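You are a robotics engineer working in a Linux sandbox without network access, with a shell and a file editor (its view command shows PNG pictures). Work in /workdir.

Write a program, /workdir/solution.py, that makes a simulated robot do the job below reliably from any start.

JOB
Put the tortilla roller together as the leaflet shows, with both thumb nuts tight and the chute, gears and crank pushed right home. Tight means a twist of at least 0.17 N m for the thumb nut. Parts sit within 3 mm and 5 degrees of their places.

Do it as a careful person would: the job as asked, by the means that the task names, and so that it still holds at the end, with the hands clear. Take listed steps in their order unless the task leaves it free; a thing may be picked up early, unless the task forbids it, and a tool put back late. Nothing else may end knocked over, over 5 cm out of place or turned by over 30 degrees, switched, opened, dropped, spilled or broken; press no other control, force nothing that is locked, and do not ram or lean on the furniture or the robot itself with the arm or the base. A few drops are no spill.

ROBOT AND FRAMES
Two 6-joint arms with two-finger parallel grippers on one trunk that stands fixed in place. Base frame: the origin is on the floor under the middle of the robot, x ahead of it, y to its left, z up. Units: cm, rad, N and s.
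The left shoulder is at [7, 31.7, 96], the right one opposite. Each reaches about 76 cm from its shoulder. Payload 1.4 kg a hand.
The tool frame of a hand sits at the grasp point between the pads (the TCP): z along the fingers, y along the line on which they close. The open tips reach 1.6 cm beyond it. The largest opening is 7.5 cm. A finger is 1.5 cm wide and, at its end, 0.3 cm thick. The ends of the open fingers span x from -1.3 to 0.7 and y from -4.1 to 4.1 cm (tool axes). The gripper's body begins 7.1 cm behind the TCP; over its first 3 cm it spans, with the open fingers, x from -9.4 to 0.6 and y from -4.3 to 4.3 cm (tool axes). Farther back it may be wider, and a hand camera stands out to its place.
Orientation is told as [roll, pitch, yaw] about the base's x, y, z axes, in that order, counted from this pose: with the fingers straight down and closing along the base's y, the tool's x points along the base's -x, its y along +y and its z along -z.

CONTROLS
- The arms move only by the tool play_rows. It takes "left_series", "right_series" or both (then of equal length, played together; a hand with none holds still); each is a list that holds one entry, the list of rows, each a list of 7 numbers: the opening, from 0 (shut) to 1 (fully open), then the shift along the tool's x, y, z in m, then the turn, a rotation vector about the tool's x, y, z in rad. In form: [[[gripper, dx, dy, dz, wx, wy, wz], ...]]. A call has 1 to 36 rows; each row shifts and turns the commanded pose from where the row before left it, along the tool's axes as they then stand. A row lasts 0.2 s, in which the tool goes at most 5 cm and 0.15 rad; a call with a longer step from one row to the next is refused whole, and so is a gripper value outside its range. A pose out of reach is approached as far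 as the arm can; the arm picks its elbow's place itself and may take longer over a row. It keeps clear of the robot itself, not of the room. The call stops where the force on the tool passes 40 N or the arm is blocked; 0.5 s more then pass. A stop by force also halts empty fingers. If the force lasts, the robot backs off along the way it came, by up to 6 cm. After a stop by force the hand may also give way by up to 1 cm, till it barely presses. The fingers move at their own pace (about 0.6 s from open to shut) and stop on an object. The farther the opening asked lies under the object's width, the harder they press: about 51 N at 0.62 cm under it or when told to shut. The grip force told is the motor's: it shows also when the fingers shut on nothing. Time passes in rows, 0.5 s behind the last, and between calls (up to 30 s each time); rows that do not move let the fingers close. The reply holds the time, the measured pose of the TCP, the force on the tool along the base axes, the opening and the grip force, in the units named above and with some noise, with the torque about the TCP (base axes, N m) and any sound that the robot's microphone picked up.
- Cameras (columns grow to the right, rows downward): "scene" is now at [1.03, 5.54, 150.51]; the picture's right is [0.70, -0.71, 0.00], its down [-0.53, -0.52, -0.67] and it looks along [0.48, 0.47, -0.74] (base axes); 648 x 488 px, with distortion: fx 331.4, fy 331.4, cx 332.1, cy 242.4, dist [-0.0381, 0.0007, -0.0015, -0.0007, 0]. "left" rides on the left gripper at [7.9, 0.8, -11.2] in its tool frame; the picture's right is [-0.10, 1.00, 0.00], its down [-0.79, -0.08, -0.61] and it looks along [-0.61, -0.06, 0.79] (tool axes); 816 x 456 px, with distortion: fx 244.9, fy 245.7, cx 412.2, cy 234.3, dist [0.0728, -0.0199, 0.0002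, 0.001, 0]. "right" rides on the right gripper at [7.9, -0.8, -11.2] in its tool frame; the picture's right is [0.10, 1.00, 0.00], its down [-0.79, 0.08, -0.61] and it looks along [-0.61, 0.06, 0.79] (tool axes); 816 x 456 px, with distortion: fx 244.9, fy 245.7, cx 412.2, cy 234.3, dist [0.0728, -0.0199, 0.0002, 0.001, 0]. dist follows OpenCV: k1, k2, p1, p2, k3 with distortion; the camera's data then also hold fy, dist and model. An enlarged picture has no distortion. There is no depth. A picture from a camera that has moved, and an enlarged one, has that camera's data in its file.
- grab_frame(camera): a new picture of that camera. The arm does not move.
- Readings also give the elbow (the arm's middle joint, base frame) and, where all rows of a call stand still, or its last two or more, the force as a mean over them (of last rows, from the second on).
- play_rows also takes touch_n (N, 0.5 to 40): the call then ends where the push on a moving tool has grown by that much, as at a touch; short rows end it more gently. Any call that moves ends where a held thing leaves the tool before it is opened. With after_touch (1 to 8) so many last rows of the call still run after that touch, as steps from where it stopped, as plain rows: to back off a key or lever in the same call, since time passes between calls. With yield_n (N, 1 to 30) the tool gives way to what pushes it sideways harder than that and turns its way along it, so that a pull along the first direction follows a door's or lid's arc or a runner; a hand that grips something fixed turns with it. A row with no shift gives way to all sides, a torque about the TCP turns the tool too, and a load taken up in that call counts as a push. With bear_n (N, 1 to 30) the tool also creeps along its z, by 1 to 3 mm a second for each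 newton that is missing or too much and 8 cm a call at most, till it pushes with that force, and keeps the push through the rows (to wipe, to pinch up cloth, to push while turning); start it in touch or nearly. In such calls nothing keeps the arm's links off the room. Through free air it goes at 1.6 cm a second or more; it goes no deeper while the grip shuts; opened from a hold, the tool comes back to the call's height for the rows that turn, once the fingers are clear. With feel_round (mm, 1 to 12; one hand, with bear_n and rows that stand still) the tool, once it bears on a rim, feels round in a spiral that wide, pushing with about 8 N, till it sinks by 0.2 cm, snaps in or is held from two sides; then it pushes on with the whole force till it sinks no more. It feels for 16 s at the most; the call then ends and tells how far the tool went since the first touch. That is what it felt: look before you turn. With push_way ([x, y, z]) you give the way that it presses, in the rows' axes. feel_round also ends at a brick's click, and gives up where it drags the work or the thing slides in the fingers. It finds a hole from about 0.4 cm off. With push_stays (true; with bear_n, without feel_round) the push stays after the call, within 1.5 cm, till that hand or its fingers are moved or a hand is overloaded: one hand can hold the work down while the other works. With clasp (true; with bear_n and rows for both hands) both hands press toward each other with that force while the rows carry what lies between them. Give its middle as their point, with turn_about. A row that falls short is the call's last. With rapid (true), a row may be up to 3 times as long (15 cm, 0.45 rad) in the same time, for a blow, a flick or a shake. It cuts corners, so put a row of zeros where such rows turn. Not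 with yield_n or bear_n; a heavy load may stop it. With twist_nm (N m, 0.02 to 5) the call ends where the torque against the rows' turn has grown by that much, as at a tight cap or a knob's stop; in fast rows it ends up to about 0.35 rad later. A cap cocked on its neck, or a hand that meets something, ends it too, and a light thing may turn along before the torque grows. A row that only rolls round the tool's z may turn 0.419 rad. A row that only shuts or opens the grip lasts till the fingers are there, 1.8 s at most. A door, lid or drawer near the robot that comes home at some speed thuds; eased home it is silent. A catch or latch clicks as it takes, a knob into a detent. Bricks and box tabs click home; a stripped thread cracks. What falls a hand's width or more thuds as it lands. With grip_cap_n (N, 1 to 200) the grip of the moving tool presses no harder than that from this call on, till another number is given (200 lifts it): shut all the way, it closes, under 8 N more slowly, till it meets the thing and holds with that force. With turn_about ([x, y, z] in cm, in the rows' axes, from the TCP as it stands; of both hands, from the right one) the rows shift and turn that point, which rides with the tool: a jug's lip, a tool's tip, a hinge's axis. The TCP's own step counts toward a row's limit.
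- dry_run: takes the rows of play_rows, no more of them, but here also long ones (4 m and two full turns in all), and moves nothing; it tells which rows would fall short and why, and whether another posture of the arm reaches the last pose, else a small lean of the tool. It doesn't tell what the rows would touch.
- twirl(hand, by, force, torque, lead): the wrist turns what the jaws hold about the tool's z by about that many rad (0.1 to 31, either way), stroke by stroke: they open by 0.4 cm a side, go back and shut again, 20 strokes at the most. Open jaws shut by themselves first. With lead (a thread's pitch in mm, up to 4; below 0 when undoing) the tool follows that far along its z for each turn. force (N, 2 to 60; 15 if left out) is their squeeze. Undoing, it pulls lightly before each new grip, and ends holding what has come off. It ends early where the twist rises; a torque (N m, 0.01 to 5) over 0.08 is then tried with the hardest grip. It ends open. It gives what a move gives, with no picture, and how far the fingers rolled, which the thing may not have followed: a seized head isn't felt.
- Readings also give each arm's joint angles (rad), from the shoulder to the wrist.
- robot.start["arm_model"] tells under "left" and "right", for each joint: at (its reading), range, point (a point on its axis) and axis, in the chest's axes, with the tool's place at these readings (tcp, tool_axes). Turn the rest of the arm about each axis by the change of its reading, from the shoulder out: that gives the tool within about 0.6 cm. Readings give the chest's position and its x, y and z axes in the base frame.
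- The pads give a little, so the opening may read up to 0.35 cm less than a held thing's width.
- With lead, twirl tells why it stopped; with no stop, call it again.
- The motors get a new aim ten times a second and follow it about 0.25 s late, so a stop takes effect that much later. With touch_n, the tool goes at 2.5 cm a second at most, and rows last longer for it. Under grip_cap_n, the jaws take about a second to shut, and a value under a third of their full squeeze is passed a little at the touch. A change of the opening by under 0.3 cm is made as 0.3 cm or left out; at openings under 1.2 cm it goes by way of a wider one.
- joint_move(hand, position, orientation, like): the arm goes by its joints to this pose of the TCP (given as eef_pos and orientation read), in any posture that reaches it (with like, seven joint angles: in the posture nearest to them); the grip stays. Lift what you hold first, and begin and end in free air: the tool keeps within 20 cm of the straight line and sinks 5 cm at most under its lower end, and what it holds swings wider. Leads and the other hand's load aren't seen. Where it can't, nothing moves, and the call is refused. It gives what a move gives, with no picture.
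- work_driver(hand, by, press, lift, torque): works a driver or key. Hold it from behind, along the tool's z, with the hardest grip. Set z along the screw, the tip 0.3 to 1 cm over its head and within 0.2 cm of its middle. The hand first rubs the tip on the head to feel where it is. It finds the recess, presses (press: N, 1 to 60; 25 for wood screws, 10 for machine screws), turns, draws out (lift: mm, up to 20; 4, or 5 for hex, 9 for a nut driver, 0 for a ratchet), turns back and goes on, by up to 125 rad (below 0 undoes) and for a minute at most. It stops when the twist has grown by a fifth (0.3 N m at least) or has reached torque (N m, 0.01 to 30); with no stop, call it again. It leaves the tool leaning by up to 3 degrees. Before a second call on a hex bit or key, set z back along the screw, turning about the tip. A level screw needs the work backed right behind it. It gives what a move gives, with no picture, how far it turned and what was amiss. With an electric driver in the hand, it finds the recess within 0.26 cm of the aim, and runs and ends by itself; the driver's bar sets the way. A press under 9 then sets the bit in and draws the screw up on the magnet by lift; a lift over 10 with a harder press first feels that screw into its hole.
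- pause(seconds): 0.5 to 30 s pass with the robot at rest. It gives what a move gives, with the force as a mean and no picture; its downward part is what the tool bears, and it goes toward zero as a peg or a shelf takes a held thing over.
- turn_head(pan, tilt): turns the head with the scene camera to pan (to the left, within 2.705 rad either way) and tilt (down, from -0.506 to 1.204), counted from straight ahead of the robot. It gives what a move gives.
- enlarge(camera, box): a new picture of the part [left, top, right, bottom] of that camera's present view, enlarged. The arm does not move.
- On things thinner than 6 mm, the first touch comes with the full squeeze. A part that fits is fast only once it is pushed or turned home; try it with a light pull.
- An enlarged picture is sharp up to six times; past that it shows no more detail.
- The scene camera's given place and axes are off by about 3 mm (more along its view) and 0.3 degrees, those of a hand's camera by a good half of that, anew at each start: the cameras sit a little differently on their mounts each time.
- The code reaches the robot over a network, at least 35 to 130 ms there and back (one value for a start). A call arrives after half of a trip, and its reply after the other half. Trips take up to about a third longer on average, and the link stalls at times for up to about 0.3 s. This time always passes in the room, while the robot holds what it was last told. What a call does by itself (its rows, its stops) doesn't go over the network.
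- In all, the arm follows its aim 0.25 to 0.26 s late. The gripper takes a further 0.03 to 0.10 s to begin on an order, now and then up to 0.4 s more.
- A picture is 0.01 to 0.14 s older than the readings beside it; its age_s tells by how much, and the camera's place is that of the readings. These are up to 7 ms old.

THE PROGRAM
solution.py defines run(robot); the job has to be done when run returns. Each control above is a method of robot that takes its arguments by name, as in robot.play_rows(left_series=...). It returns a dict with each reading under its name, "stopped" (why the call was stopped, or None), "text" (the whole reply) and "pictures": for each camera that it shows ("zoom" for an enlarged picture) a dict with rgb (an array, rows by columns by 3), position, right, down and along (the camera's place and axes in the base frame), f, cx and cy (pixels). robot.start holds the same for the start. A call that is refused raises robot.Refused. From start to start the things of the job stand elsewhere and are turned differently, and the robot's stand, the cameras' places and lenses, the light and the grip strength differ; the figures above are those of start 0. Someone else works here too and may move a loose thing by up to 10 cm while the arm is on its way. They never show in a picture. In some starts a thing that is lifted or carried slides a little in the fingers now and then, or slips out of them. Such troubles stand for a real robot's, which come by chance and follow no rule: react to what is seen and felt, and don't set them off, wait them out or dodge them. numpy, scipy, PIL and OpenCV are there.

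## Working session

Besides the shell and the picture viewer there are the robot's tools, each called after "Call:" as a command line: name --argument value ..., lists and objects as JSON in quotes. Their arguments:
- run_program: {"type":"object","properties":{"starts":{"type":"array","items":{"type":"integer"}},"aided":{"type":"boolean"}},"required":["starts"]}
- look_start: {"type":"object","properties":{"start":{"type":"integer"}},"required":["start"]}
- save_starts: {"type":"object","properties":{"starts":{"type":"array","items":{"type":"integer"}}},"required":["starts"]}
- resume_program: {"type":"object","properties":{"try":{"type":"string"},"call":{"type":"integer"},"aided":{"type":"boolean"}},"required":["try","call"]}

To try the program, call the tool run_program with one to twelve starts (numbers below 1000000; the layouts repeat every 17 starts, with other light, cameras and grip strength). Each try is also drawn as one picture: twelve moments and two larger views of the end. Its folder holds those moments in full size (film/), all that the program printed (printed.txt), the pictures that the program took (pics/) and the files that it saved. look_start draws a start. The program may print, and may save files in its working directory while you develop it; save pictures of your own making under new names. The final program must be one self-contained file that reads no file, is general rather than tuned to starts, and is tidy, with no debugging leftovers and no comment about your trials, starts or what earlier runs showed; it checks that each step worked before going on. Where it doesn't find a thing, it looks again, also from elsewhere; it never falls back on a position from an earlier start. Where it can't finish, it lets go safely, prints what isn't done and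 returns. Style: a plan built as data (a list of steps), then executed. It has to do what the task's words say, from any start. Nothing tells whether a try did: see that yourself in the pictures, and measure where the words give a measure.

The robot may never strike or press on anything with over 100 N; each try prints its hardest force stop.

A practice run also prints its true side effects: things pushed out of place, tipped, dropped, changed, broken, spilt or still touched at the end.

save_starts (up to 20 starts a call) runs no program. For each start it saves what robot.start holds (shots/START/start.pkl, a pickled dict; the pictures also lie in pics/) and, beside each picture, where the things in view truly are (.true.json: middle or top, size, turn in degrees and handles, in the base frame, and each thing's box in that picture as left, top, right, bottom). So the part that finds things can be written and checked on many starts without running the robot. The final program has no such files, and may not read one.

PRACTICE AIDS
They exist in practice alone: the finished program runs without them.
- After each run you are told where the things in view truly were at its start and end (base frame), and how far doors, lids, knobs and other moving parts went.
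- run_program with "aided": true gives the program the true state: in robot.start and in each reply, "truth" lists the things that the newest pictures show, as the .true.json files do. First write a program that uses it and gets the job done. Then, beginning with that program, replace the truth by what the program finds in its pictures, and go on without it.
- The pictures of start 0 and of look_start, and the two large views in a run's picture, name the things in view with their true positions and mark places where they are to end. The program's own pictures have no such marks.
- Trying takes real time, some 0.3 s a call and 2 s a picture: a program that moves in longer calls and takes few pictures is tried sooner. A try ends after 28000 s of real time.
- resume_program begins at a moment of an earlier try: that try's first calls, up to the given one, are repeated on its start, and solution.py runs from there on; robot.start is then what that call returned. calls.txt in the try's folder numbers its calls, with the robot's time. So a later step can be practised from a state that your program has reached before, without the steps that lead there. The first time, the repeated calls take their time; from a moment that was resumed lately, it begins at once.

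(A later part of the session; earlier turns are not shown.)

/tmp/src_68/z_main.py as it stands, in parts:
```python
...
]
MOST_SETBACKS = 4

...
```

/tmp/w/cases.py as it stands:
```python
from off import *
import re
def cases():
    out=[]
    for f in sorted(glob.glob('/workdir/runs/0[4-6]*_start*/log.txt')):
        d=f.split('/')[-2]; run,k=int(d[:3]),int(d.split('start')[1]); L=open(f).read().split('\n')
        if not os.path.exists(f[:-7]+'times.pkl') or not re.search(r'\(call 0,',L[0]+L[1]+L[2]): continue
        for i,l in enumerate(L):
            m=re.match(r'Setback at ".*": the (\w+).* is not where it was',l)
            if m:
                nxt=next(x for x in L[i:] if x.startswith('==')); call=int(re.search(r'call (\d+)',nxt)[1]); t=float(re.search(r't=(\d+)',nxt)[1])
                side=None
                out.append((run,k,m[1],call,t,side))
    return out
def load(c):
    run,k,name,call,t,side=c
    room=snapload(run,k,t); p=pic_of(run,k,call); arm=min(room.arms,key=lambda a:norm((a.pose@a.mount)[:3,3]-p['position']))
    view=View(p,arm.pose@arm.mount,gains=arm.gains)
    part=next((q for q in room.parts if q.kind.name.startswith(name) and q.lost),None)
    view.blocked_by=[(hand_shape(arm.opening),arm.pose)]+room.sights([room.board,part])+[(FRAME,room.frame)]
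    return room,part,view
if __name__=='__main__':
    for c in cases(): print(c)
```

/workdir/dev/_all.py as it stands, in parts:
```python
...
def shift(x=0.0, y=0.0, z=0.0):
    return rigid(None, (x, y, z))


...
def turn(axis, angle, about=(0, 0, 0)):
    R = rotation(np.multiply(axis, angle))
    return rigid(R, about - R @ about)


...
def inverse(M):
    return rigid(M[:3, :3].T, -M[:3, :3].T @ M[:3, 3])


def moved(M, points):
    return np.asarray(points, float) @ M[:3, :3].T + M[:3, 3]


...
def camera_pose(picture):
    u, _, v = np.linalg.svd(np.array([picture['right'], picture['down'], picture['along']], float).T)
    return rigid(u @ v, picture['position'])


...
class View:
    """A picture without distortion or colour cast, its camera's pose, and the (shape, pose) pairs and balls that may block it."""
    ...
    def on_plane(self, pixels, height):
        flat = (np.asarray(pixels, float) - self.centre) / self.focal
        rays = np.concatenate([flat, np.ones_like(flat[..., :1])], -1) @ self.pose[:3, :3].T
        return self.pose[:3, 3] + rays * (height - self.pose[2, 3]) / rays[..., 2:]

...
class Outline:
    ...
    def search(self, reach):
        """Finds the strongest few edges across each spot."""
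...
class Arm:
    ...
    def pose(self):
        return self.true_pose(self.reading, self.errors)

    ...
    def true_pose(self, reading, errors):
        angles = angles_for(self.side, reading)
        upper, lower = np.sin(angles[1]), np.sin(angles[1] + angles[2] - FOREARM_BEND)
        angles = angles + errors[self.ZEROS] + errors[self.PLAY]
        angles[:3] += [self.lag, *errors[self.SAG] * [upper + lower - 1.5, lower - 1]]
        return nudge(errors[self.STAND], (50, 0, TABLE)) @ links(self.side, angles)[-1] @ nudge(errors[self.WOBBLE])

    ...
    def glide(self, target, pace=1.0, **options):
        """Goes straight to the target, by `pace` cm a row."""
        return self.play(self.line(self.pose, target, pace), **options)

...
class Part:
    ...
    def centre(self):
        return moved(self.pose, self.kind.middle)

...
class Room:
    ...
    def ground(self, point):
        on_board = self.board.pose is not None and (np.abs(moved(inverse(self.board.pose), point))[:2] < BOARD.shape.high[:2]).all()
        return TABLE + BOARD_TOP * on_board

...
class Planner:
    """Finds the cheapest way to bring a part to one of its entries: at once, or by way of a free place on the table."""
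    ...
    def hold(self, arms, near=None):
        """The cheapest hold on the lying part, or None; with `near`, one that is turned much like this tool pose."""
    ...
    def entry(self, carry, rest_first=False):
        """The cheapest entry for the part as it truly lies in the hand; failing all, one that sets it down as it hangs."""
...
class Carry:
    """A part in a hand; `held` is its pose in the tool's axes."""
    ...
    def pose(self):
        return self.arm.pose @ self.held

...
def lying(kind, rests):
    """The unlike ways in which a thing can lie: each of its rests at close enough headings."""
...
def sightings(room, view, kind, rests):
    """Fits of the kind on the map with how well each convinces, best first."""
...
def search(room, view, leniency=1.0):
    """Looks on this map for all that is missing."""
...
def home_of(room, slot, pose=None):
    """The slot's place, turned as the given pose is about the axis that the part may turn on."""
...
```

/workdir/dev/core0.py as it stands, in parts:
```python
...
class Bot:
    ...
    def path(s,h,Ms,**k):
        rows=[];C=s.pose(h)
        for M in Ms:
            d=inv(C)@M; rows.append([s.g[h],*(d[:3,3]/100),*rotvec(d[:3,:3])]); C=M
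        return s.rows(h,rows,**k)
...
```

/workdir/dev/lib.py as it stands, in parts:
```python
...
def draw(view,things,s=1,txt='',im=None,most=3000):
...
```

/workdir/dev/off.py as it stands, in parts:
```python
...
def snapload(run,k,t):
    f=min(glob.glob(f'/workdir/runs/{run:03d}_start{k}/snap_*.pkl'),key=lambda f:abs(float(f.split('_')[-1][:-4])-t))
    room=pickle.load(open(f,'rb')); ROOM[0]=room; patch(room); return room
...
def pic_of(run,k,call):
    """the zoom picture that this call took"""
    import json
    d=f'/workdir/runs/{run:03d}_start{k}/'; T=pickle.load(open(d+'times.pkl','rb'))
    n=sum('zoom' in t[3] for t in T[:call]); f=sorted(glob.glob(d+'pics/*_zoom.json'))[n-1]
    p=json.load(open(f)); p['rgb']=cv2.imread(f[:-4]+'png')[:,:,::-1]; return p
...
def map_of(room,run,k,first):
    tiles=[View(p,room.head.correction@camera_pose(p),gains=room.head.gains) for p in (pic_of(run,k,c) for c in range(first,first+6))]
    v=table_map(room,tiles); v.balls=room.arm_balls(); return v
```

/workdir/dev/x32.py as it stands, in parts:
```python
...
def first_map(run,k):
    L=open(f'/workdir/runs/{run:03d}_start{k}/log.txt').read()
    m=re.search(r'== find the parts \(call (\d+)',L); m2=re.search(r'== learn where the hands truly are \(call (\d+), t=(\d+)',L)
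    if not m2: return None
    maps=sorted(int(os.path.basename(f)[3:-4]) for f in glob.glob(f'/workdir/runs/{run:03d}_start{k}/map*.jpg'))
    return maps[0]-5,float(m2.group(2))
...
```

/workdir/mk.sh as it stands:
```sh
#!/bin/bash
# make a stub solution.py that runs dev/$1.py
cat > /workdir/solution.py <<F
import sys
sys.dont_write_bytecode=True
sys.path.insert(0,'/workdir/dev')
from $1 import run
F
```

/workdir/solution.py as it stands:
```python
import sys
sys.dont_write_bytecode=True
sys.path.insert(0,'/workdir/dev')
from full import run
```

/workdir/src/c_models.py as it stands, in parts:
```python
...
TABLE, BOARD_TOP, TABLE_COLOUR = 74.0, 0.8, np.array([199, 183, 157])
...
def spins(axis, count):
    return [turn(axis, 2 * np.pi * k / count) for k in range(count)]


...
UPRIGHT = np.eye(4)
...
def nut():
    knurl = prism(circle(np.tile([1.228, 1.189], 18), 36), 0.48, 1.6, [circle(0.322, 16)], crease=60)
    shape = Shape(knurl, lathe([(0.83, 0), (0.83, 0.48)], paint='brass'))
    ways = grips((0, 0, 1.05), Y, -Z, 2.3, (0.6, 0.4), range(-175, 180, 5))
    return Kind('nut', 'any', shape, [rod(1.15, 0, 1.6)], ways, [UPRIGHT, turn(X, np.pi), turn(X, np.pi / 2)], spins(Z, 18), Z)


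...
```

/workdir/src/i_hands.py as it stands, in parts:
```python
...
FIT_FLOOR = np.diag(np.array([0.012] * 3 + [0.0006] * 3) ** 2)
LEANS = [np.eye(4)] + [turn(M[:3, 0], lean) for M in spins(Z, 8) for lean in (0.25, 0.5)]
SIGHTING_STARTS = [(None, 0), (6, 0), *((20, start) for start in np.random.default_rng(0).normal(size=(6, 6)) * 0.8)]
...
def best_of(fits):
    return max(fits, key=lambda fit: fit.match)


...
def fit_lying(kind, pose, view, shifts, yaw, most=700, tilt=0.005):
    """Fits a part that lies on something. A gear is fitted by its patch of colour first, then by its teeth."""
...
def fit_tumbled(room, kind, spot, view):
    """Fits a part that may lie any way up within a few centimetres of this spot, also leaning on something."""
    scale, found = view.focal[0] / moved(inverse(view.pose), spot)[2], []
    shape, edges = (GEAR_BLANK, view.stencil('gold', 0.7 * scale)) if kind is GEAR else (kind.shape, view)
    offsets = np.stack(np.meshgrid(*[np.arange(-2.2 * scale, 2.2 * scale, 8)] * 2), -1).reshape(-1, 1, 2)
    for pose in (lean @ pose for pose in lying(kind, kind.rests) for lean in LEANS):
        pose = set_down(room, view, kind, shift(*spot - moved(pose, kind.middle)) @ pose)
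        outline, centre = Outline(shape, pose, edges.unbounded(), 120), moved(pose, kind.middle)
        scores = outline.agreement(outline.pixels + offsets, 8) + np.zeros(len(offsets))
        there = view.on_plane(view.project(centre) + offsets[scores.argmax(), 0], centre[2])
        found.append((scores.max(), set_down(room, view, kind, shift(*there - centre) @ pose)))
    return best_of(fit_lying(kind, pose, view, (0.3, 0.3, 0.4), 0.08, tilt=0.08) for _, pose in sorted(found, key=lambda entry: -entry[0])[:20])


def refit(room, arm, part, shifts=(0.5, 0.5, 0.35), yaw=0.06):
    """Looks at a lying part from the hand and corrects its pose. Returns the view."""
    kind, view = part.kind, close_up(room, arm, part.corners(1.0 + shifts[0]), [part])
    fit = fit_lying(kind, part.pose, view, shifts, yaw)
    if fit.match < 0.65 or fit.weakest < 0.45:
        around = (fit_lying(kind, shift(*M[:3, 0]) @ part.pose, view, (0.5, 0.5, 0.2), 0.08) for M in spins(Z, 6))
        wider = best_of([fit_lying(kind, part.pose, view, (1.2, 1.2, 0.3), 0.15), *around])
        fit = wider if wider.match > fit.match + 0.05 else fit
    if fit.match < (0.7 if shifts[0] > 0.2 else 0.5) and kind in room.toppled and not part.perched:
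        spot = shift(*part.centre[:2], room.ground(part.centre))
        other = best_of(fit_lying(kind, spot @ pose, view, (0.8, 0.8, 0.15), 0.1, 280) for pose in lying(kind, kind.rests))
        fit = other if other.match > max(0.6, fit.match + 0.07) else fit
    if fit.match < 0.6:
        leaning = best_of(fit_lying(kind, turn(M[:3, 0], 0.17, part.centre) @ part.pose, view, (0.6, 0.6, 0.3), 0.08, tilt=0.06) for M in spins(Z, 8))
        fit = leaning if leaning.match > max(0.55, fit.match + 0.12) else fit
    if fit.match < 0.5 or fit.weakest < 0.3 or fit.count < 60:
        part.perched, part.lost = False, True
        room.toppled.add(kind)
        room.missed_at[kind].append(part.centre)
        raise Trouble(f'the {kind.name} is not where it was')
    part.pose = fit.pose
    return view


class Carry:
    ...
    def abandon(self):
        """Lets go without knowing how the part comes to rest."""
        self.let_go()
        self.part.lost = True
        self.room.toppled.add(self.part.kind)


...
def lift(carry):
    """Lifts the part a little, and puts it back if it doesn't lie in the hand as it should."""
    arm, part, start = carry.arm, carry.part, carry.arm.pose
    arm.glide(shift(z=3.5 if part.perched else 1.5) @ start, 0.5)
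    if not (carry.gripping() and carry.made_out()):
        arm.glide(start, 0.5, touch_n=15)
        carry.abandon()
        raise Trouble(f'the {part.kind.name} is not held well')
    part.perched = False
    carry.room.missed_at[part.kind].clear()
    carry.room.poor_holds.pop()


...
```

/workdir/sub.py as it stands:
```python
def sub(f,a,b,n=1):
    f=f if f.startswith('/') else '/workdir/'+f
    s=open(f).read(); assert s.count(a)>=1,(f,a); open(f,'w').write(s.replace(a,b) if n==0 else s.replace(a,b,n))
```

View /workdir/pics/v.png

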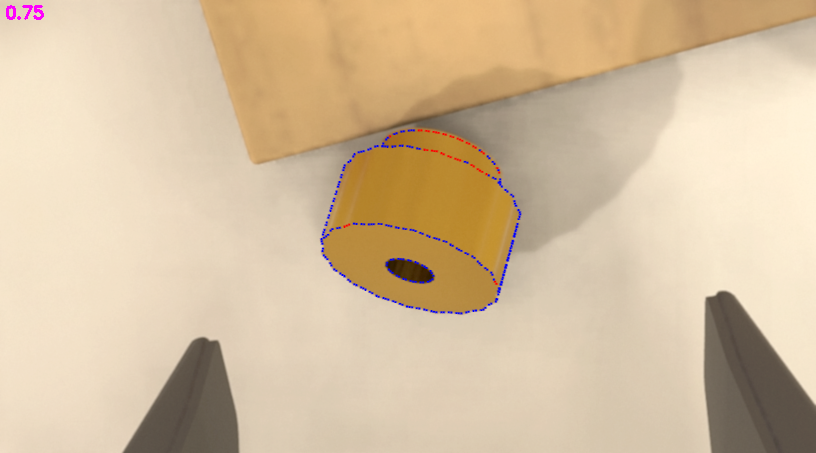

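```bash
cd /workdir; grep -n "rests" src/*.py | cut -c1-170; python - <<'E'
from sub import sub
sub('src/c_models.py',"[UPRIGHT, turn(X, np.pi), turn(X, np.pi / 2)], spins(Z, 18), Z)","[turn(X, tilt * DEG) for tilt in (0, 180, 52, 90)], spins(Z, 18), Z)")
sub('src/i_hands.py',"for lean in (0.25, 0.5)]","for lean in (0.25, 0.55)]")
sub('src/i_hands.py','''    return best_of(fit_lying(kind, pose, view, (0.3, 0.3, 0.4), 0.08, tilt=0.08) for _, pose in sorted(found, key=lambda entry: -entry[0])[:20])
''','''    fits = [fit_lying(kind, pose, view, (0.3, 0.3, 0.4), 0.08, 280, 0.08) for _, pose in sorted(found, key=lambda entry: -entry[0])[:70]]
    return max(fits, key=lambda fit: (fit.match + fit.weakest) * min(fit.count, 120))
''')
E
./mk.sh full; cd /tmp/w; cat > t3.py <<'E'
from cases import *
from multiprocessing import Pool
def slips():
    out=[]
    for f in sorted(glob.glob('/workdir/runs/0[5-6]*_start*/log.txt')):
        d=f.split('/')[-2]; run,k=int(d[:3]),int(d.split('start')[1]); L=open(f).read().split('\n')
        if not os.path.exists(f[:-7]+'times.pkl') or not re.search(r'\(call 0,',L[0]+L[1]+L[2]): continue
        for i,l in enumerate(L):
            if l.startswith('Setback') and re.search('left the tool|held well|slipped',l):
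                t=float(re.search(r't=(\d+)',L[i+1])[1])
                name=next(x for x in L[i::-1] if x.startswith(' hold')).split()[1]
                j=next((j for j in range(i,len(L)) if L[j].startswith('   fit#') and L[j].split()[1]==name),None)
                if j is None: continue
                e=next((e for e in range(j,len(L)) if not L[e].startswith('   fit#')),None)
                best=max(float(re.search(r'm=([\d.]+)',x)[1]) for x in L[j:e])
                n=next((x for x in L[e:] if x.startswith('   call')),None)
                if n: out.append((run,k,name,int(re.match(r'\s+call(\d+)',n)[1])-1,t,best))
    return out
def one(c):
    try:
        run,k,name,call,t,best=c
        room=snapload(run,k,t); p=pic_of(run,k,call); kind=next(q.kind for q in room.parts if q.kind.name.startswith(name))
        cam=camera_pose(p)
        if abs(p['position'][2]-150)<5: return None
        arm=room.arms[0] if (cam@inverse(room.arms[0].mount))[1,3]>0 and name not in('crank','hopper') else room.arms[1]
        v0=View(p); off=np.array([np.arctan2(*( (v0.size/2-v0.centre)[::-1]))])
        L=open(f'/workdir/runs/{run:03d}_start{k}/log.txt').read(); side=re.search(rf'call{call+1} (\w+)',L)[1]; arm=next(a for a in room.arms if a.name==side)
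        tool=arm.true_pose(cam@inverse(arm.mount),arm.errors)
        view=View(p,tool@arm.mount,gains=arm.gains)
        spot=view.on_plane(view.size/2,TABLE+kind.rests[0][2,3]+kind.middle[2])+(0.5,-0.5,0)
        t=time.process_time(); fit=fit_tumbled(room,kind,spot,view); t=time.process_time()-t
        cen=moved(fit.pose,kind.middle)
        im=draw(view,[(kind.shape,fit.pose)],txt=f'{c[:3]} {fit.match:.2f} {fit.weakest:.2f}',most=500)
        return c,fit.match,fit.weakest,fit.count,best,round(t,1),cv2.resize(im,(306,171),interpolation=cv2.INTER_AREA)
    except Exception as e: return c,repr(e)
if __name__=='__main__':
    R=[r for r in Pool(4).map(one,[c for c in slips() if c[2] in('nut','gear','bar','crank')],1) if r]
    ims=[]
    for r in R:
        if len(r)==2: print(r); continue
        print(r[0][:3],f'{r[1]:.2f} {r[2]:.2f}',*r[3:6]); ims.append(r[-1])
    ims+=[ims[0]*0]*(-len(ims)%6)
    cv2.imwrite('/workdir/pics/v.png',np.vstack([np.hstack(ims[i:i+6]) for i in range(0,len(ims),6)]))
E
nproc; time PYTHONPATH=/workdir/dev:$PYTHONPATH python t3.py | grep -v "fit#"
```

```text
src/c_models.py:68:    def __init__(self, name, colour, shape, solids, ways, rests, alike=(np.eye(4),), axle=None, release=0.7):
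src/c_models.py:74:        self.rests = [self.grounded(M) for M in rests]
src/g_plan.py:112:        """Ways to set the part down: as it is let go, as it then rests, and the price. Parts that can roll cost more,
src/g_plan.py:114:        kind, rests, toppled = self.kind, self.kind.rests, bool(self.part.pose[2, 2] < 0.7)
src/g_plan.py:115:        level_ = {GEAR: [(rests[-1], 0)] + [(rests[0] @ spin, 4) for spin in spins(X, 28)[:6:2]],
src/g_plan.py:116:                  CRANK: [(rest, 0) for rest in rests[:2]],
src/g_plan.py:117:                  NUT: [(rests[0], 0)] + [(rests[-1], 3)] * toppled}.get(kind, [(rests[0], 0)])
src/g_plan.py:120:                + [(kind.grounded(turn(axis, angle * DEG)), shift(y=-4 * axis[0]) @ rests[0], 0.05 * angle) for axis, angle in leans])
src/g_plan.py:125:        poses, rests, prices = zip(*((places @ pose, places @ rest, np.full(len(places), price)) for pose, rest, price in stances))
src/g_plan.py:126:        poses, rests, prices = map(np.concatenate, (poses, rests, prices))
src/g_plan.py:129:        poses, rests, prices = poses[some], rests[some], prices[some]
src/g_plan.py:130:        gaps = np.minimum(np.minimum(self.gaps(poses), self.gaps(rests)), self.gaps(shift(z=4) @ poses))
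src/g_plan.py:132:        return [Entry([shift(z=3) @ poses[k], poses[k]], prices[k], rests[k]) for k in np.flatnonzero(gaps > 0.7)[:700]]
src/g_plan.py:223:        hanging = [(self.kind.grounded(rigid(carry.pose[:3, :3], np.zeros(3))), self.kind.rests[0], 0)]
src/i_hands.py:176:    for pose in (lean @ pose for pose in lying(kind, kind.rests) for lean in LEANS):
src/i_hands.py:195:        other = best_of(fit_lying(kind, spot @ pose, view, (0.8, 0.8, 0.15), 0.1, 280) for pose in lying(kind, kind.rests))
src/j_find.py:143:def lying(kind, rests):
src/j_find.py:144:    """The unlike ways in which a thing can lie: each of its rests at close enough headings."""
src/j_find.py:145:    for rest in rests:
src/j_find.py:153:def candidates(room, view, kind, rests, free):
src/j_find.py:169:        for pose in lying(kind, rests):
src/j_find.py:196:def sightings(room, view, kind, rests):
src/j_find.py:200:    for score, pose in candidates(room, view, kind, rests, free):
src/j_find.py:215:    rests = kind.rests if kind in room.toppled else kind.rests[:1 + (kind in (CRANK, GEAR))]
src/j_find.py:218:             for score, fit in sightings(room, view, kind, rests)]
2
(53, 30, 'bar') 0.85 0.77 142 0.85 10.2
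(53, 30, 'gear') 0.83 0.81 170 0.77 26.8
(53, 34, 'nut') 0.79 0.77 169 0.74 18.2
(54, 35, 'bar') 0.90 0.88 143 0.9 9.7
(54, 35, 'crank') 0.33 0.28 160 0.29 12.3
(54, 39, 'gear') 0.83 0.82 171 0.82 24.0
(55, 47, 'nut') 0.86 0.84 152 0.85 21.7
(55, 47, 'gear') 0.87 0.85 168 0.86 31.8
(59, 56, 'bar') 0.81 0.74 209 0.79 12.4
(59, 56, 'gear') 0.82 0.80 170 0.82 27.5
(59, 58, 'bar') 0.87 0.79 210 0.87 13.5
(59, 62, 'bar') 0.90 0.88 152 0.9 10.2
(63, 86, 'bar') 0.84 0.77 217 0.84 8.4
(68, 100, 'crank') 0.33 0.16 142 0.78 15.8
(68, 94, 'bar') 0.90 0.88 158 0.9 8.9
(68, 94, 'gear') 0.85 0.83 171 0.83 25.2
(68, 96, 'gear') 0.84 0.83 163 0.85 26.9
(68, 96, 'gear') 0.85 0.83 171 0.38 31.8
(68, 97, 'nut') 0.75 0.70 166 0.4 20.2
real	3m4.013s
user	5m46.479s
sys	0m11.067s
```

View /workdir/pics/v.png

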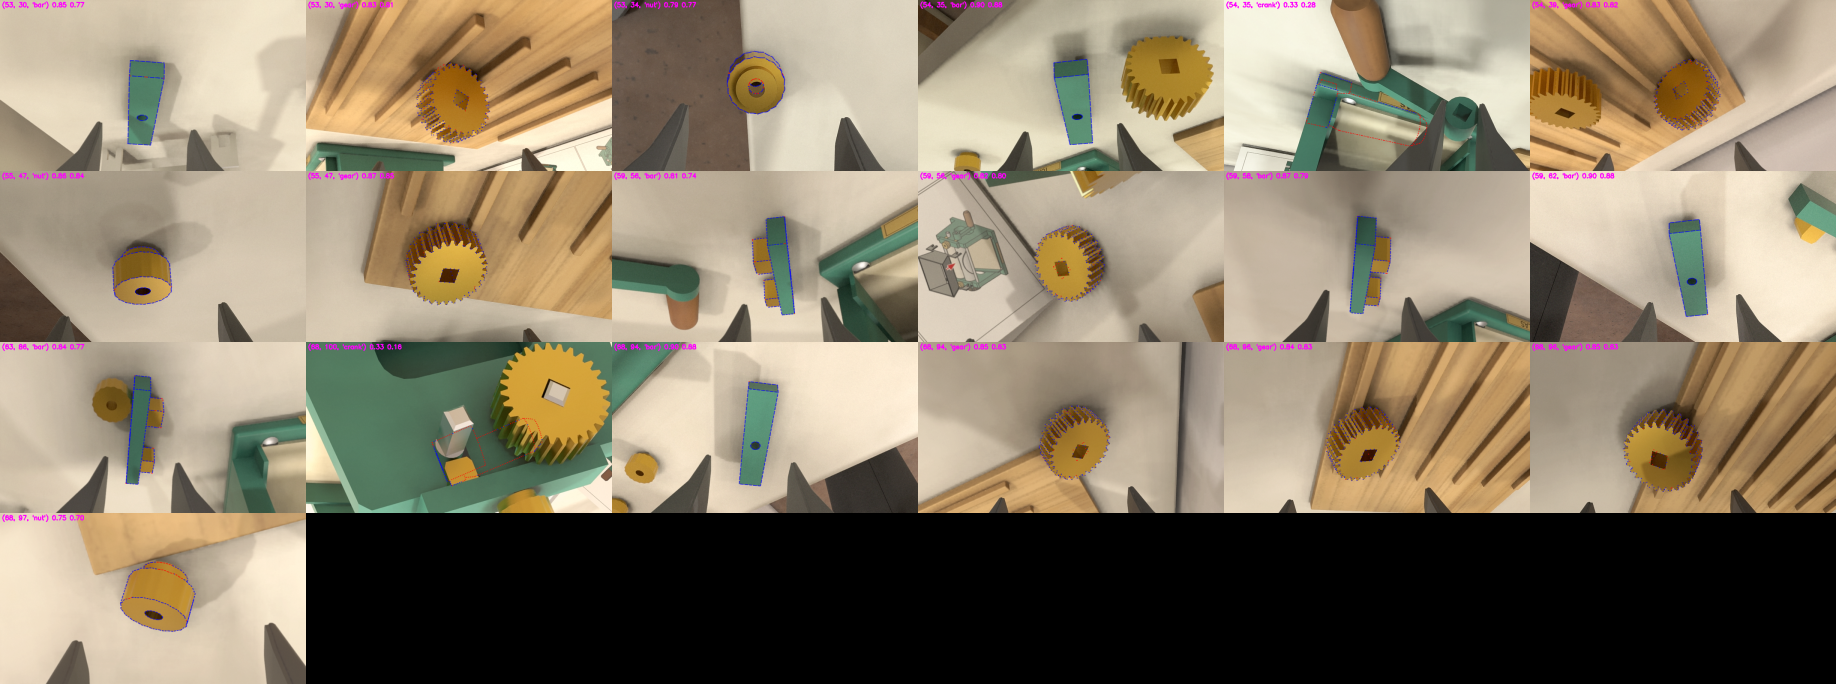

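```bash
cd /workdir; python - <<'E'
from sub import sub
sub('src/i_hands.py','''        spot = shift(*part.centre[:2], room.ground(part.centre))
        other = best_of(fit_lying(kind, spot @ pose, view, (0.8, 0.8, 0.15), 0.1, 280) for pose in lying(kind, kind.rests))
        fit = other if other.match > max(0.6, fit.match + 0.07) else fit
''','''        other = fit_tumbled(room, kind, part.centre, view)
        fit = other if other.match > max(0.62, fit.match + 0.07) and other.weakest > 0.45 else fit
''')
sub('src/i_hands.py','''        arm.glide(start, 0.5, touch_n=15)
        carry.abandon()
''','''        if arm.opening > 0.1:
            arm.glide(start, 0.5, touch_n=15)
        carry.abandon()
''')
sub('src/z_main.py','MOST_SETBACKS = 4','MOST_SETBACKS = 6')
E
for k in 94 99; do awk '/== set the hopper/{f=1} f' runs/068_start$k/log.txt | grep -v -E "fit#|^   call" | cut -c1-130 | head -24; done; awk '/== put the crank/{f=1} f' runs/068_start100/log.txt | grep -E "^==|^ hold|Setback|entry|gauge|let go" | cut -c1-130; sed -n 84,130p src/k_steps.py
```

```text
== set the hopper on the rods (call 730, t=1153, real 1514)
 hold hopper right cost=1.2 w=0.3 p=[43.   8.2  6.8] z=[-0.24  0.83 -0.5 ] y=[-0.96 -0.28  0.  ]
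 hold hopper right cost=1.4 w=0.3 p=[43.1  8.2  6.9] z=[-0.24  0.84 -0.49] y=[-0.96 -0.28 -0.01]
  grip 0.26
 entry final=True cost=0.0 p=[ 6.2 -0.6 16. ] z=[-0.    0.87 -0.5 ] y=[-1.  0.  0.]
  at [ 0.37 -0.93 13.22] [-0.6 -1.5  1.3] True
  at [ 0.2   0.13 13.65] [ 0.1 -0.3 -0. ] True
  at [-0.09  0.08 11.46] [-0.2  0.2 -0.4] True
  at [-0.11  0.   10.68] [-0.1  0.1  0.3] True
  led [-0.13  0.07  9.22] [0.1 0.1 0.2] f=[-3.9 -2.7  1. ]
  at [-0.16  0.1   9.21] [0.1 0.  0.3] True
  let go [-0.16  0.1   9.21] [0.1 0.  0.3]
Setback at "set the hopper on the rods": the hopper is not in its place.
== set the hopper on the rods AFTER SETBACK (call 766, t=1200, real 1565)
 hold hopper right cost=0.8 w=0.3 p=[ 0.5 -4.8 16.3] z=[-0.77  0.27 -0.58] y=[ 0.01 -0.9  -0.43]
 hold hopper right cost=0.9 w=0.3 p=[ 0.4 -4.8 16.2] z=[-0.77  0.28 -0.58] y=[ 0.   -0.9  -0.44]
  grip 0.22
 entry final=True cost=0.0 p=[ 0.5 -4.9 16.2] z=[-0.77  0.28 -0.58] y=[-0.   -0.9  -0.44]
  at [ 0.24 -0.24 13.52] [ -0.4   0.9 179.9] True
  at [-0.04  0.09 13.99] [  0.4  -0.5 180. ] True
  at [-0.06  0.02 13.66] [  -0.1    0.1 -179.9] True
  at [ 0.08 -0.1  11.35] [   0.3   -0.2 -179.9] True
  at [-0.03 -0.01 10.87] [  0.3   0.  180. ] True
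  led [-0.14  0.04  9.27] [  0.3  -0.4 179.9] f=[-1.  -0.5  3.3]
== set the hopper on the rods (call 666, t=1096, real 1449)
 hold hopper right cost=1.0 w=0.3 p=[37.4 -3.9  7.3] z=[-0.27  0.46 -0.85] y=[-0.15 -0.89 -0.43]
 hold hopper right cost=1.2 w=0.3 p=[37.3 -3.9  7.3] z=[-0.27  0.46 -0.85] y=[-0.15 -0.89 -0.43]
  grip 0.22
 entry final=True cost=0.0 p=[ 0.6 -4.9 16.6] z=[-0.34  0.41 -0.85] y=[ 0.02 -0.9  -0.44]
  at [ 0.01 -0.34 13.52] [   0.8    0.3 -179.5] True
  at [ 0.16 -0.05 13.66] [ -0.4  -0.1 179.7] True
  at [ 0.08 -0.04 11.52] [   0.7   -0.1 -180. ] True
  at [ 0.16  0.09 10.58] [ -0.1   0.3 179.9] True
  led [-0.21  0.03  9.27] [  0.4   0.1 179.9] f=[-0.9 -1.4 -1.8]
  at [-0.26  0.05  9.19] [  0.3   0.3 179.9] True
  let go [-0.26  0.05  9.19] [  0.3   0.3 179.9]
Setback at "set the hopper on the rods": the hopper is not in its place.
== set the hopper on the rods AFTER SETBACK (call 701, t=1143, real 1500)
 hold hopper right cost=0.8 w=0.3 p=[ 0.4 -4.8 16.3] z=[-0.77  0.27 -0.57] y=[ 0.   -0.9  -0.43]
 hold hopper right cost=0.8 w=0.3 p=[ 0.4 -4.8 16.2] z=[-0.77  0.28 -0.58] y=[-0.   -0.9  -0.44]
  grip 0.22
 entry final=True cost=0.0 p=[ 0.5 -4.8 16.4] z=[-0.77  0.28 -0.58] y=[ 0.01 -0.89 -0.45]
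  at [ 0.4  -0.01 13.71] [ -0.9   0.4 179.3] True
  at [ 0.04  0.06 13.8 ] [ -0.1  -0.6 179.8] True
  at [ 0.02  0.07 11.36] [  -0.3   -0.  -179.8] True
  at [-0.06 -0.03 10.73] [  0.    0.4 179.9] True
  led [-0.11  0.06  9.27] [   0.1    0.1 -180. ] f=[-0.8  0.1 -1.1]
  at [-0.1   0.04  9.23] [   0.1    0.1 -180. ] True
== put the crank on the forming roller (call 860, t=1251, real 1651)
 hold crank right cost=4.9 w=2.1 p=[ 25.  -18.4   2. ] z=[-0.31 -0.14 -0.94] y=[-0.42  0.91  0.  ]
 hold crank right cost=5.1 w=2.1 p=[ 25.2 -18.8   2. ] z=[-0.31 -0.15 -0.94] y=[-0.43  0.9  -0.  ]
 entry final=True cost=1.8 p=[11.1 -2.7 10. ] z=[-0.43  0.72 -0.55] y=[-0.01  0.6   0.8 ]
Setback at "put the crank on the forming roller": the right arm was stopped: stopped in row 10 (right hand): the held thing left t
== put the crank on the forming roller AFTER SETBACK (call 892, t=1300, real 1694)
  let go [13.47 -2.8   8.52] [136.4  -0.3   4.4]
 hold crank right cost=14.3 w=1.0 p=[23.5  1.7  1.7] z=[-0.29  0.19 -0.94] y=[-0.55 -0.83  0.  ]
 hold crank right cost=14.5 w=1.0 p=[23.6  1.6  1.7] z=[-0.29  0.19 -0.94] y=[-0.55 -0.83  0.  ]
 entry final=False cost=0.7 p=[ 13.4 -16.2   1.8] z=[ 0.    0.35 -0.94] y=[-1. -0. -0.]
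  let go [ 12.66 -18.27   1.21] [90.2  0.   0.1]
 hold crank right cost=4.5 w=2.1 p=[ 15.7 -18.3   1.7] z=[-0.64 -0.   -0.77] y=[ 0. -1.  0.]
 hold crank right cost=4.6 w=2.1 p=[ 15.6 -18.1   1.7] z=[-0.64  0.01 -0.77] y=[-0.01 -1.   -0.01]
 entry final=True cost=1.8 p=[11.6 -2.6  9.9] z=[-0.64  0.59 -0.49] y=[ 0.01 -0.63 -0.78]
  let go [ 8.88 -2.09  9.45] [141.3  -1.1   0.2]
 gauge right square 0.25
== push the crank home (call 963, t=1392, real 1802)
 gauge right square 0.03
== see that the rear gear is still home (call 980, t=1419, real 1825)
 gauge rear square 0.05
== see that the front gear is still home (call 981, t=1419, real 1827)
 gauge front square 0.23
 gauge front square 0.07
== see that the crank is still home (call 997, t=1444, real 1849)
 gauge right square 0.05
== set the hopper on the rods (call 999, t=1446, real 1852)
 hold hopper right cost=1.3 w=0.3 p=[44.1  4.   6.9] z=[-0.04  0.86 -0.5 ] y=[-1.   -0.05  0.  ]
 hold hopper right cost=1.6 w=0.3 p=[44.5  3.8  6.9] z=[-0.03  0.87 -0.49] y=[-1.   -0.04 -0.01]
 entry final=True cost=0.0 p=[ 6.2 -0.6 16. ] z=[-0.    0.86 -0.5 ] y=[-1. -0.  0.]
  let go [-0.03  0.09  9.2 ] [0.3 0.1 0.4]
 gauge rods 0.06
== end (call 1034, t=1488, real 1893)
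# ---------------------------------------------------------------- the steps

def home_of(room, slot, pose=None):
    """The slot's place, turned as the given pose is about the axis that the part may turn on."""
    home = room.frame @ shift(*slot.place)
    if pose is None:
        return home
    if slot.kind.axle is None and slot.shaft is None:
        return min(home @ slot.kind.alike, key=lambda M: norm(gap(M, pose)[3:]))
    axle = Z if slot.kind is NUT else X
    if (home[:3, :3] @ axle) @ (pose[:3, :3] @ axle) < 0 and slot.kind is GEAR:
        home = home @ turn(Z, np.pi)
    return home @ turn(axle, turn_of(inverse(home) @ pose) @ axle)


def view_from_head(room, part):
    park(room)
    view = register(room, 0.2, part.corners(1.0))
    if view is None:
        raise Trouble('the frame is not made out')
    view.blocked_by = room.sights([part]) + [(FRAME, room.frame)]
    return view


def view_from_hand(room, part):
    outward = unit(part.centre - moved(room.frame, (0, 5, 4)))
    arm = look_from(room, part.centre, lambda ways: -3 * ways @ outward, (22, 27))
    sight(room, arm)
    return close_up(room, arm, part.corners(1.5), [part])


def fit_in_slot(room, slot, view):
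    part, out = room.part_in(slot), room.frame[:3, :3] @ slot.out
    home, spin = home_of(room, slot, part.pose), 0.08 if part.kind is CRANK else 0.03 if slot.shaft else 0.006
    doubt = leeway(0.05 + 0.15 * np.abs(slot.out) + 0.08 * X, (spin, 0.006, 0.006), room.frame)

    def best(poses):
        fits = [Fit(part.kind.shape, pose, [view], doubt, pivot=pose[:3, 3], most=500) for pose in poses]
        return max(fits, key=lambda fit: fit.match - 0.012 * norm(fit.state))

    turns = {CRANK: np.arange(-15, 17) * 0.2, GEAR: np.arange(-1, 2) * TOOTH / 3}.get(part.kind, [0])
    believed = shift(*out * ((part.pose - home)[:3, 3] @ out)) @ home
    home = home_of(room, slot, best([believed @ turn(X, angle) for angle in turns]).pose)
    return best([shift(*out * far) @ home for far in np.arange(0, slot.loose + 1, 0.45)])


def gauge(room, slot):
```

```bash
cd /workdir; ./mk.sh full; cd /tmp/w; cat > t4.py <<'E'
from cases import *
for c,slot in (([c for c in cases() if c[:2]==(68,97)][0],RIGHT_STUD),([c for c in cases() if c[:2]==(68,96)][0],FRONT_SQUARE)):
    room,part,view=load(c); part.lost=False
    t=time.time(); fit=fit_tumbled(room,part.kind,part.centre,view); part.pose=fit.pose; print(fit.match,round(time.time()-t,1),part.pose[:3].round(2))
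    pl=Planner(room,part,slot.entries(home_of(room,slot))); h=pl.hold(room.hands); print(h.cost,h.drag is None)
    carry=Carry(room,part,h); room.carry=carry
    try: e=pl.entry(carry)
    except Trouble as e: print(e)
room=snapload(68,97,672); room.carry=None
for p in room.parts:
    if p.kind is NUT and p.slot is None: p.pose=None
room.toppled.add(NUT)
for first in (421,428):
    try:
        v=map_of(room,68,97,first)
        for s,f in sightings(room,v,NUT,NUT.rests)[:4]: print(first,round(s,2),round(f.match,2),moved(f.pose,NUT.middle).round(1),f.pose[:3,2].round(2))
    except Exception as e: print(first,repr(e))
E
PYTHONPATH=/workdir/dev:$PYTHONPATH python t4.py | grep -v "fit#"; sed -n '418,430p' /workdir/runs/068_start97/calls.txt | cut -c1-80
```

```text
0.7502525784410257 13.8 [[ 0.8   0.51 -0.32 43.78]
 [-0.56  0.45 -0.69 36.09]
 [-0.21  0.73  0.65 74.67]]
 hold nut left cost=1.4 w=2.3 p=[-17.4 -16.8   2.4] z=[ 0.02  0.42 -0.91] y=[0.03 0.91 0.42]
1.3951291133328763 True
 entry final=True cost=0.0 p=[ 7.6 -0.9 14.7] z=[ 0.12  0.7  -0.71] y=[-0.98  0.17  0.  ]
0.8428789888477043 19.6 [[ 0.5  -0.16  0.85 40.85]
 [ 0.06  0.99  0.15 34.91]
 [-0.86 -0.03  0.51 75.7 ]]
 hold gear left cost=2.6 w=4.0 p=[-26.6 -13.9   3.2] z=[-0.55  0.02 -0.84] y=[-0.63  0.65  0.43]
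2.5805818045254014 True
 entry final=True cost=0.0 p=[-10.9  -2.8   9.9] z=[ 0.77  0.56 -0.32] y=[0.   0.5  0.87]
421 0.59 0.59 [41.6 29.4 75.4] [0.69 0.39 0.61]
421 0.48 0.48 [40.7 30.9 75.4] [0.69 0.39 0.6 ]
421 0.44 0.44 [45.8 27.  74.8] [0.   0.01 1.  ]
421 0.42 0.42 [39.6 31.8 75.4] [ 0.01 -0.79  0.62]
428 0.84 0.84 [43.7 35.4 75.4] [-0.3  -0.73  0.62]
428 0.82 0.82 [43.8 35.4 75.4] [-0.45 -0.65  0.62]
428 0.64 0.64 [44.  35.3 75.4] [-0.7  -0.36  0.62]
428 0.62 0.62 [59.8 37.2 76.2] [ 0.79 -0.02  0.61]
418 673.0 s play_rows
419 675.0 s play_rows
420 678.0 s play_rows
421 679.6 s play_rows
422 679.7 s enlarge
423 679.7 s enlarge
424 679.8 s enlarge
425 679.9 s enlarge
426 679.9 s enlarge
427 680.0 s enlarge
428 683.9 s play_rows
429 684.0 s enlarge
430 684.0 s enlarge
```

```bash
cd /workdir; for d in runs/0{49,53,54,55,59,61,63}_*; do u=$(grep -h "^undone" $d/printed.txt | cut -d' ' -f2); if [ "$u" != "0" ]; then echo "${d#runs/} undone $u"; grep -h "^Setback" $d/printed.txt | cut -c12-110 | uniq | tail -3 | sed 's/^/     /'; fi; done; sed -n 130,166p src/k_steps.py
```

```text
049_start20 undone 3
     "put the crank on the forming roller": the crank does not go in.
049_start21 undone 3
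     "put the crank on the forming roller": the crank is not where it was.
     "put the crank on the forming roller": the crank is not in its place.
     "put the crank on the forming roller": no crank is to be seen.
049_start22 undone 5
     "put a bearing bar on the left wall": the bar is not where it was.
     "put a gear on the plain roller": the gear is not held well.
     "put a gear on the forming roller": the gear is not where it was.
049_start26 undone 3
     "clear the way for the chute": the bar is not where it was.
     "put the crank on the forming roller": the crank does not go in.
053_start29 undone 10
     "tighten the left thumb nut": the nut is not made out on its stud.
053_start34 undone 9
     "start a thumb nut on the right stud": the nut is not where it was.
     "start a thumb nut on the right stud": the nut has slipped.
     "start a thumb nut on the right stud": the left arm was stopped: stopped in row 5 (left hand): the 
054_start36 undone 5
     "put a bearing bar on the left wall": the bar is not where it was.
     "put a gear on the forming roller": no gear is to be seen.
055_start49 undone 14
     "lay the plain roller in the rear slots": the left arm was stopped: stopped in row 7 (left hand): t
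     "lay the forming roller in the front slots": the left arm was stopped: stopped in row 4 (left hand)
     "lay the forming roller in the front slots": the left arm was stopped: stopped in row 3 (left hand)
063_start81 undone 5
     "lay the plain roller in the rear slots": the left arm was stopped: stopped in row 6 (left hand): t
     "push the crank home": the crank does not go home.
063_start86 undone 6
     "put a bearing bar on the left wall": the left arm was stopped: stopped in row 10 (left hand): the 
     "put the crank on the forming roller": the right arm was stopped: stopped in row 13 (right hand): t
     "put the crank on the forming roller": no hand can take the crank.
def gauge(room, slot):
    """How far from home the part in this slot sits, as the scene camera sees it, or else a hand's."""
    part, out = room.part_in(slot), room.frame[:3, :3] @ slot.out
    for view_of in (view_from_head, view_from_hand):
        view = view_of(room, part)
        fit = fit_in_slot(room, slot, view)
        pose = right_way_round(part.kind, fit.pose, view) if part.kind in ROLLERS else fit.pose
        miss = moved(inverse(home_of(room, slot)), pose[:3, 3])
        far = float(miss @ slot.out)
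        if pose is not fit.pose or (fit.match > 0.6 and abs(miss[0]) > slot.aside):
            break
        if fit.match > 0.45 and far < slot.loose:
            part.pose = shift(*out * far * (far > 0.3)) @ home_of(room, slot, pose)
            return far
    part.slot, part.pose, part.perched, part.lost = None, pose, fit.match > 0.55, fit.match <= 0.55
    room.toppled.add(part.kind)
    raise Trouble(f'the {part.kind.name} is not in its place')


CORNER_UP = 52 * DEG


def read_square(room, slot, misses):
    """Looks closely at the square end of the roller that takes this slot's part. Returns how far it is turned."""
    axle, side = home_of(room, slot.shaft), np.sign(slot.place[0])
    wanted = room.frame[:3, :3] @ unit((side * (0.85, 0.5, 0.7)[misses % 3], -0.35, (0.45, 0.75, 0.6)[misses % 3]))
    target = moved(axle, side * 9.8 * X)
    arm = look_from(room, target, lambda ways: -5 * ways @ wanted)
    sight(room, arm)
    view = close_up(room, arm, target + corners((-2, -2, -1), (2, 2, 1)), [room.part_in(slot.shaft)])
    stub = axle if side < 0 else axle @ shift(RIGHT_END - LEFT_END) @ turn(Z, np.pi)
    doubt = leeway((0.15, 0.06, 0.06), (0.12, 0.004, 0.004), axle)
    fit = best_of(Fit(STUB, stub @ shift(out) @ turn(X, k * np.pi / 12), [view], doubt) for k in range(6) for out in (0, -0.2, 0.2))
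    if fit.match < 0.5:
        raise Trouble('the end of the roller is not made out')
    across = fit.pose[:3, 1] @ axle[:3, :3]
    return np.arctan2(across[2], across[1])
```

```bash
cd /workdir; echo '{"setbacks":6,"verb":1,"cap":3000}' > dev/opt.json; ./mk.sh full; rm -rf /tmp/src_69; cp -r src /tmp/src_69
```

```text
(no output)
```

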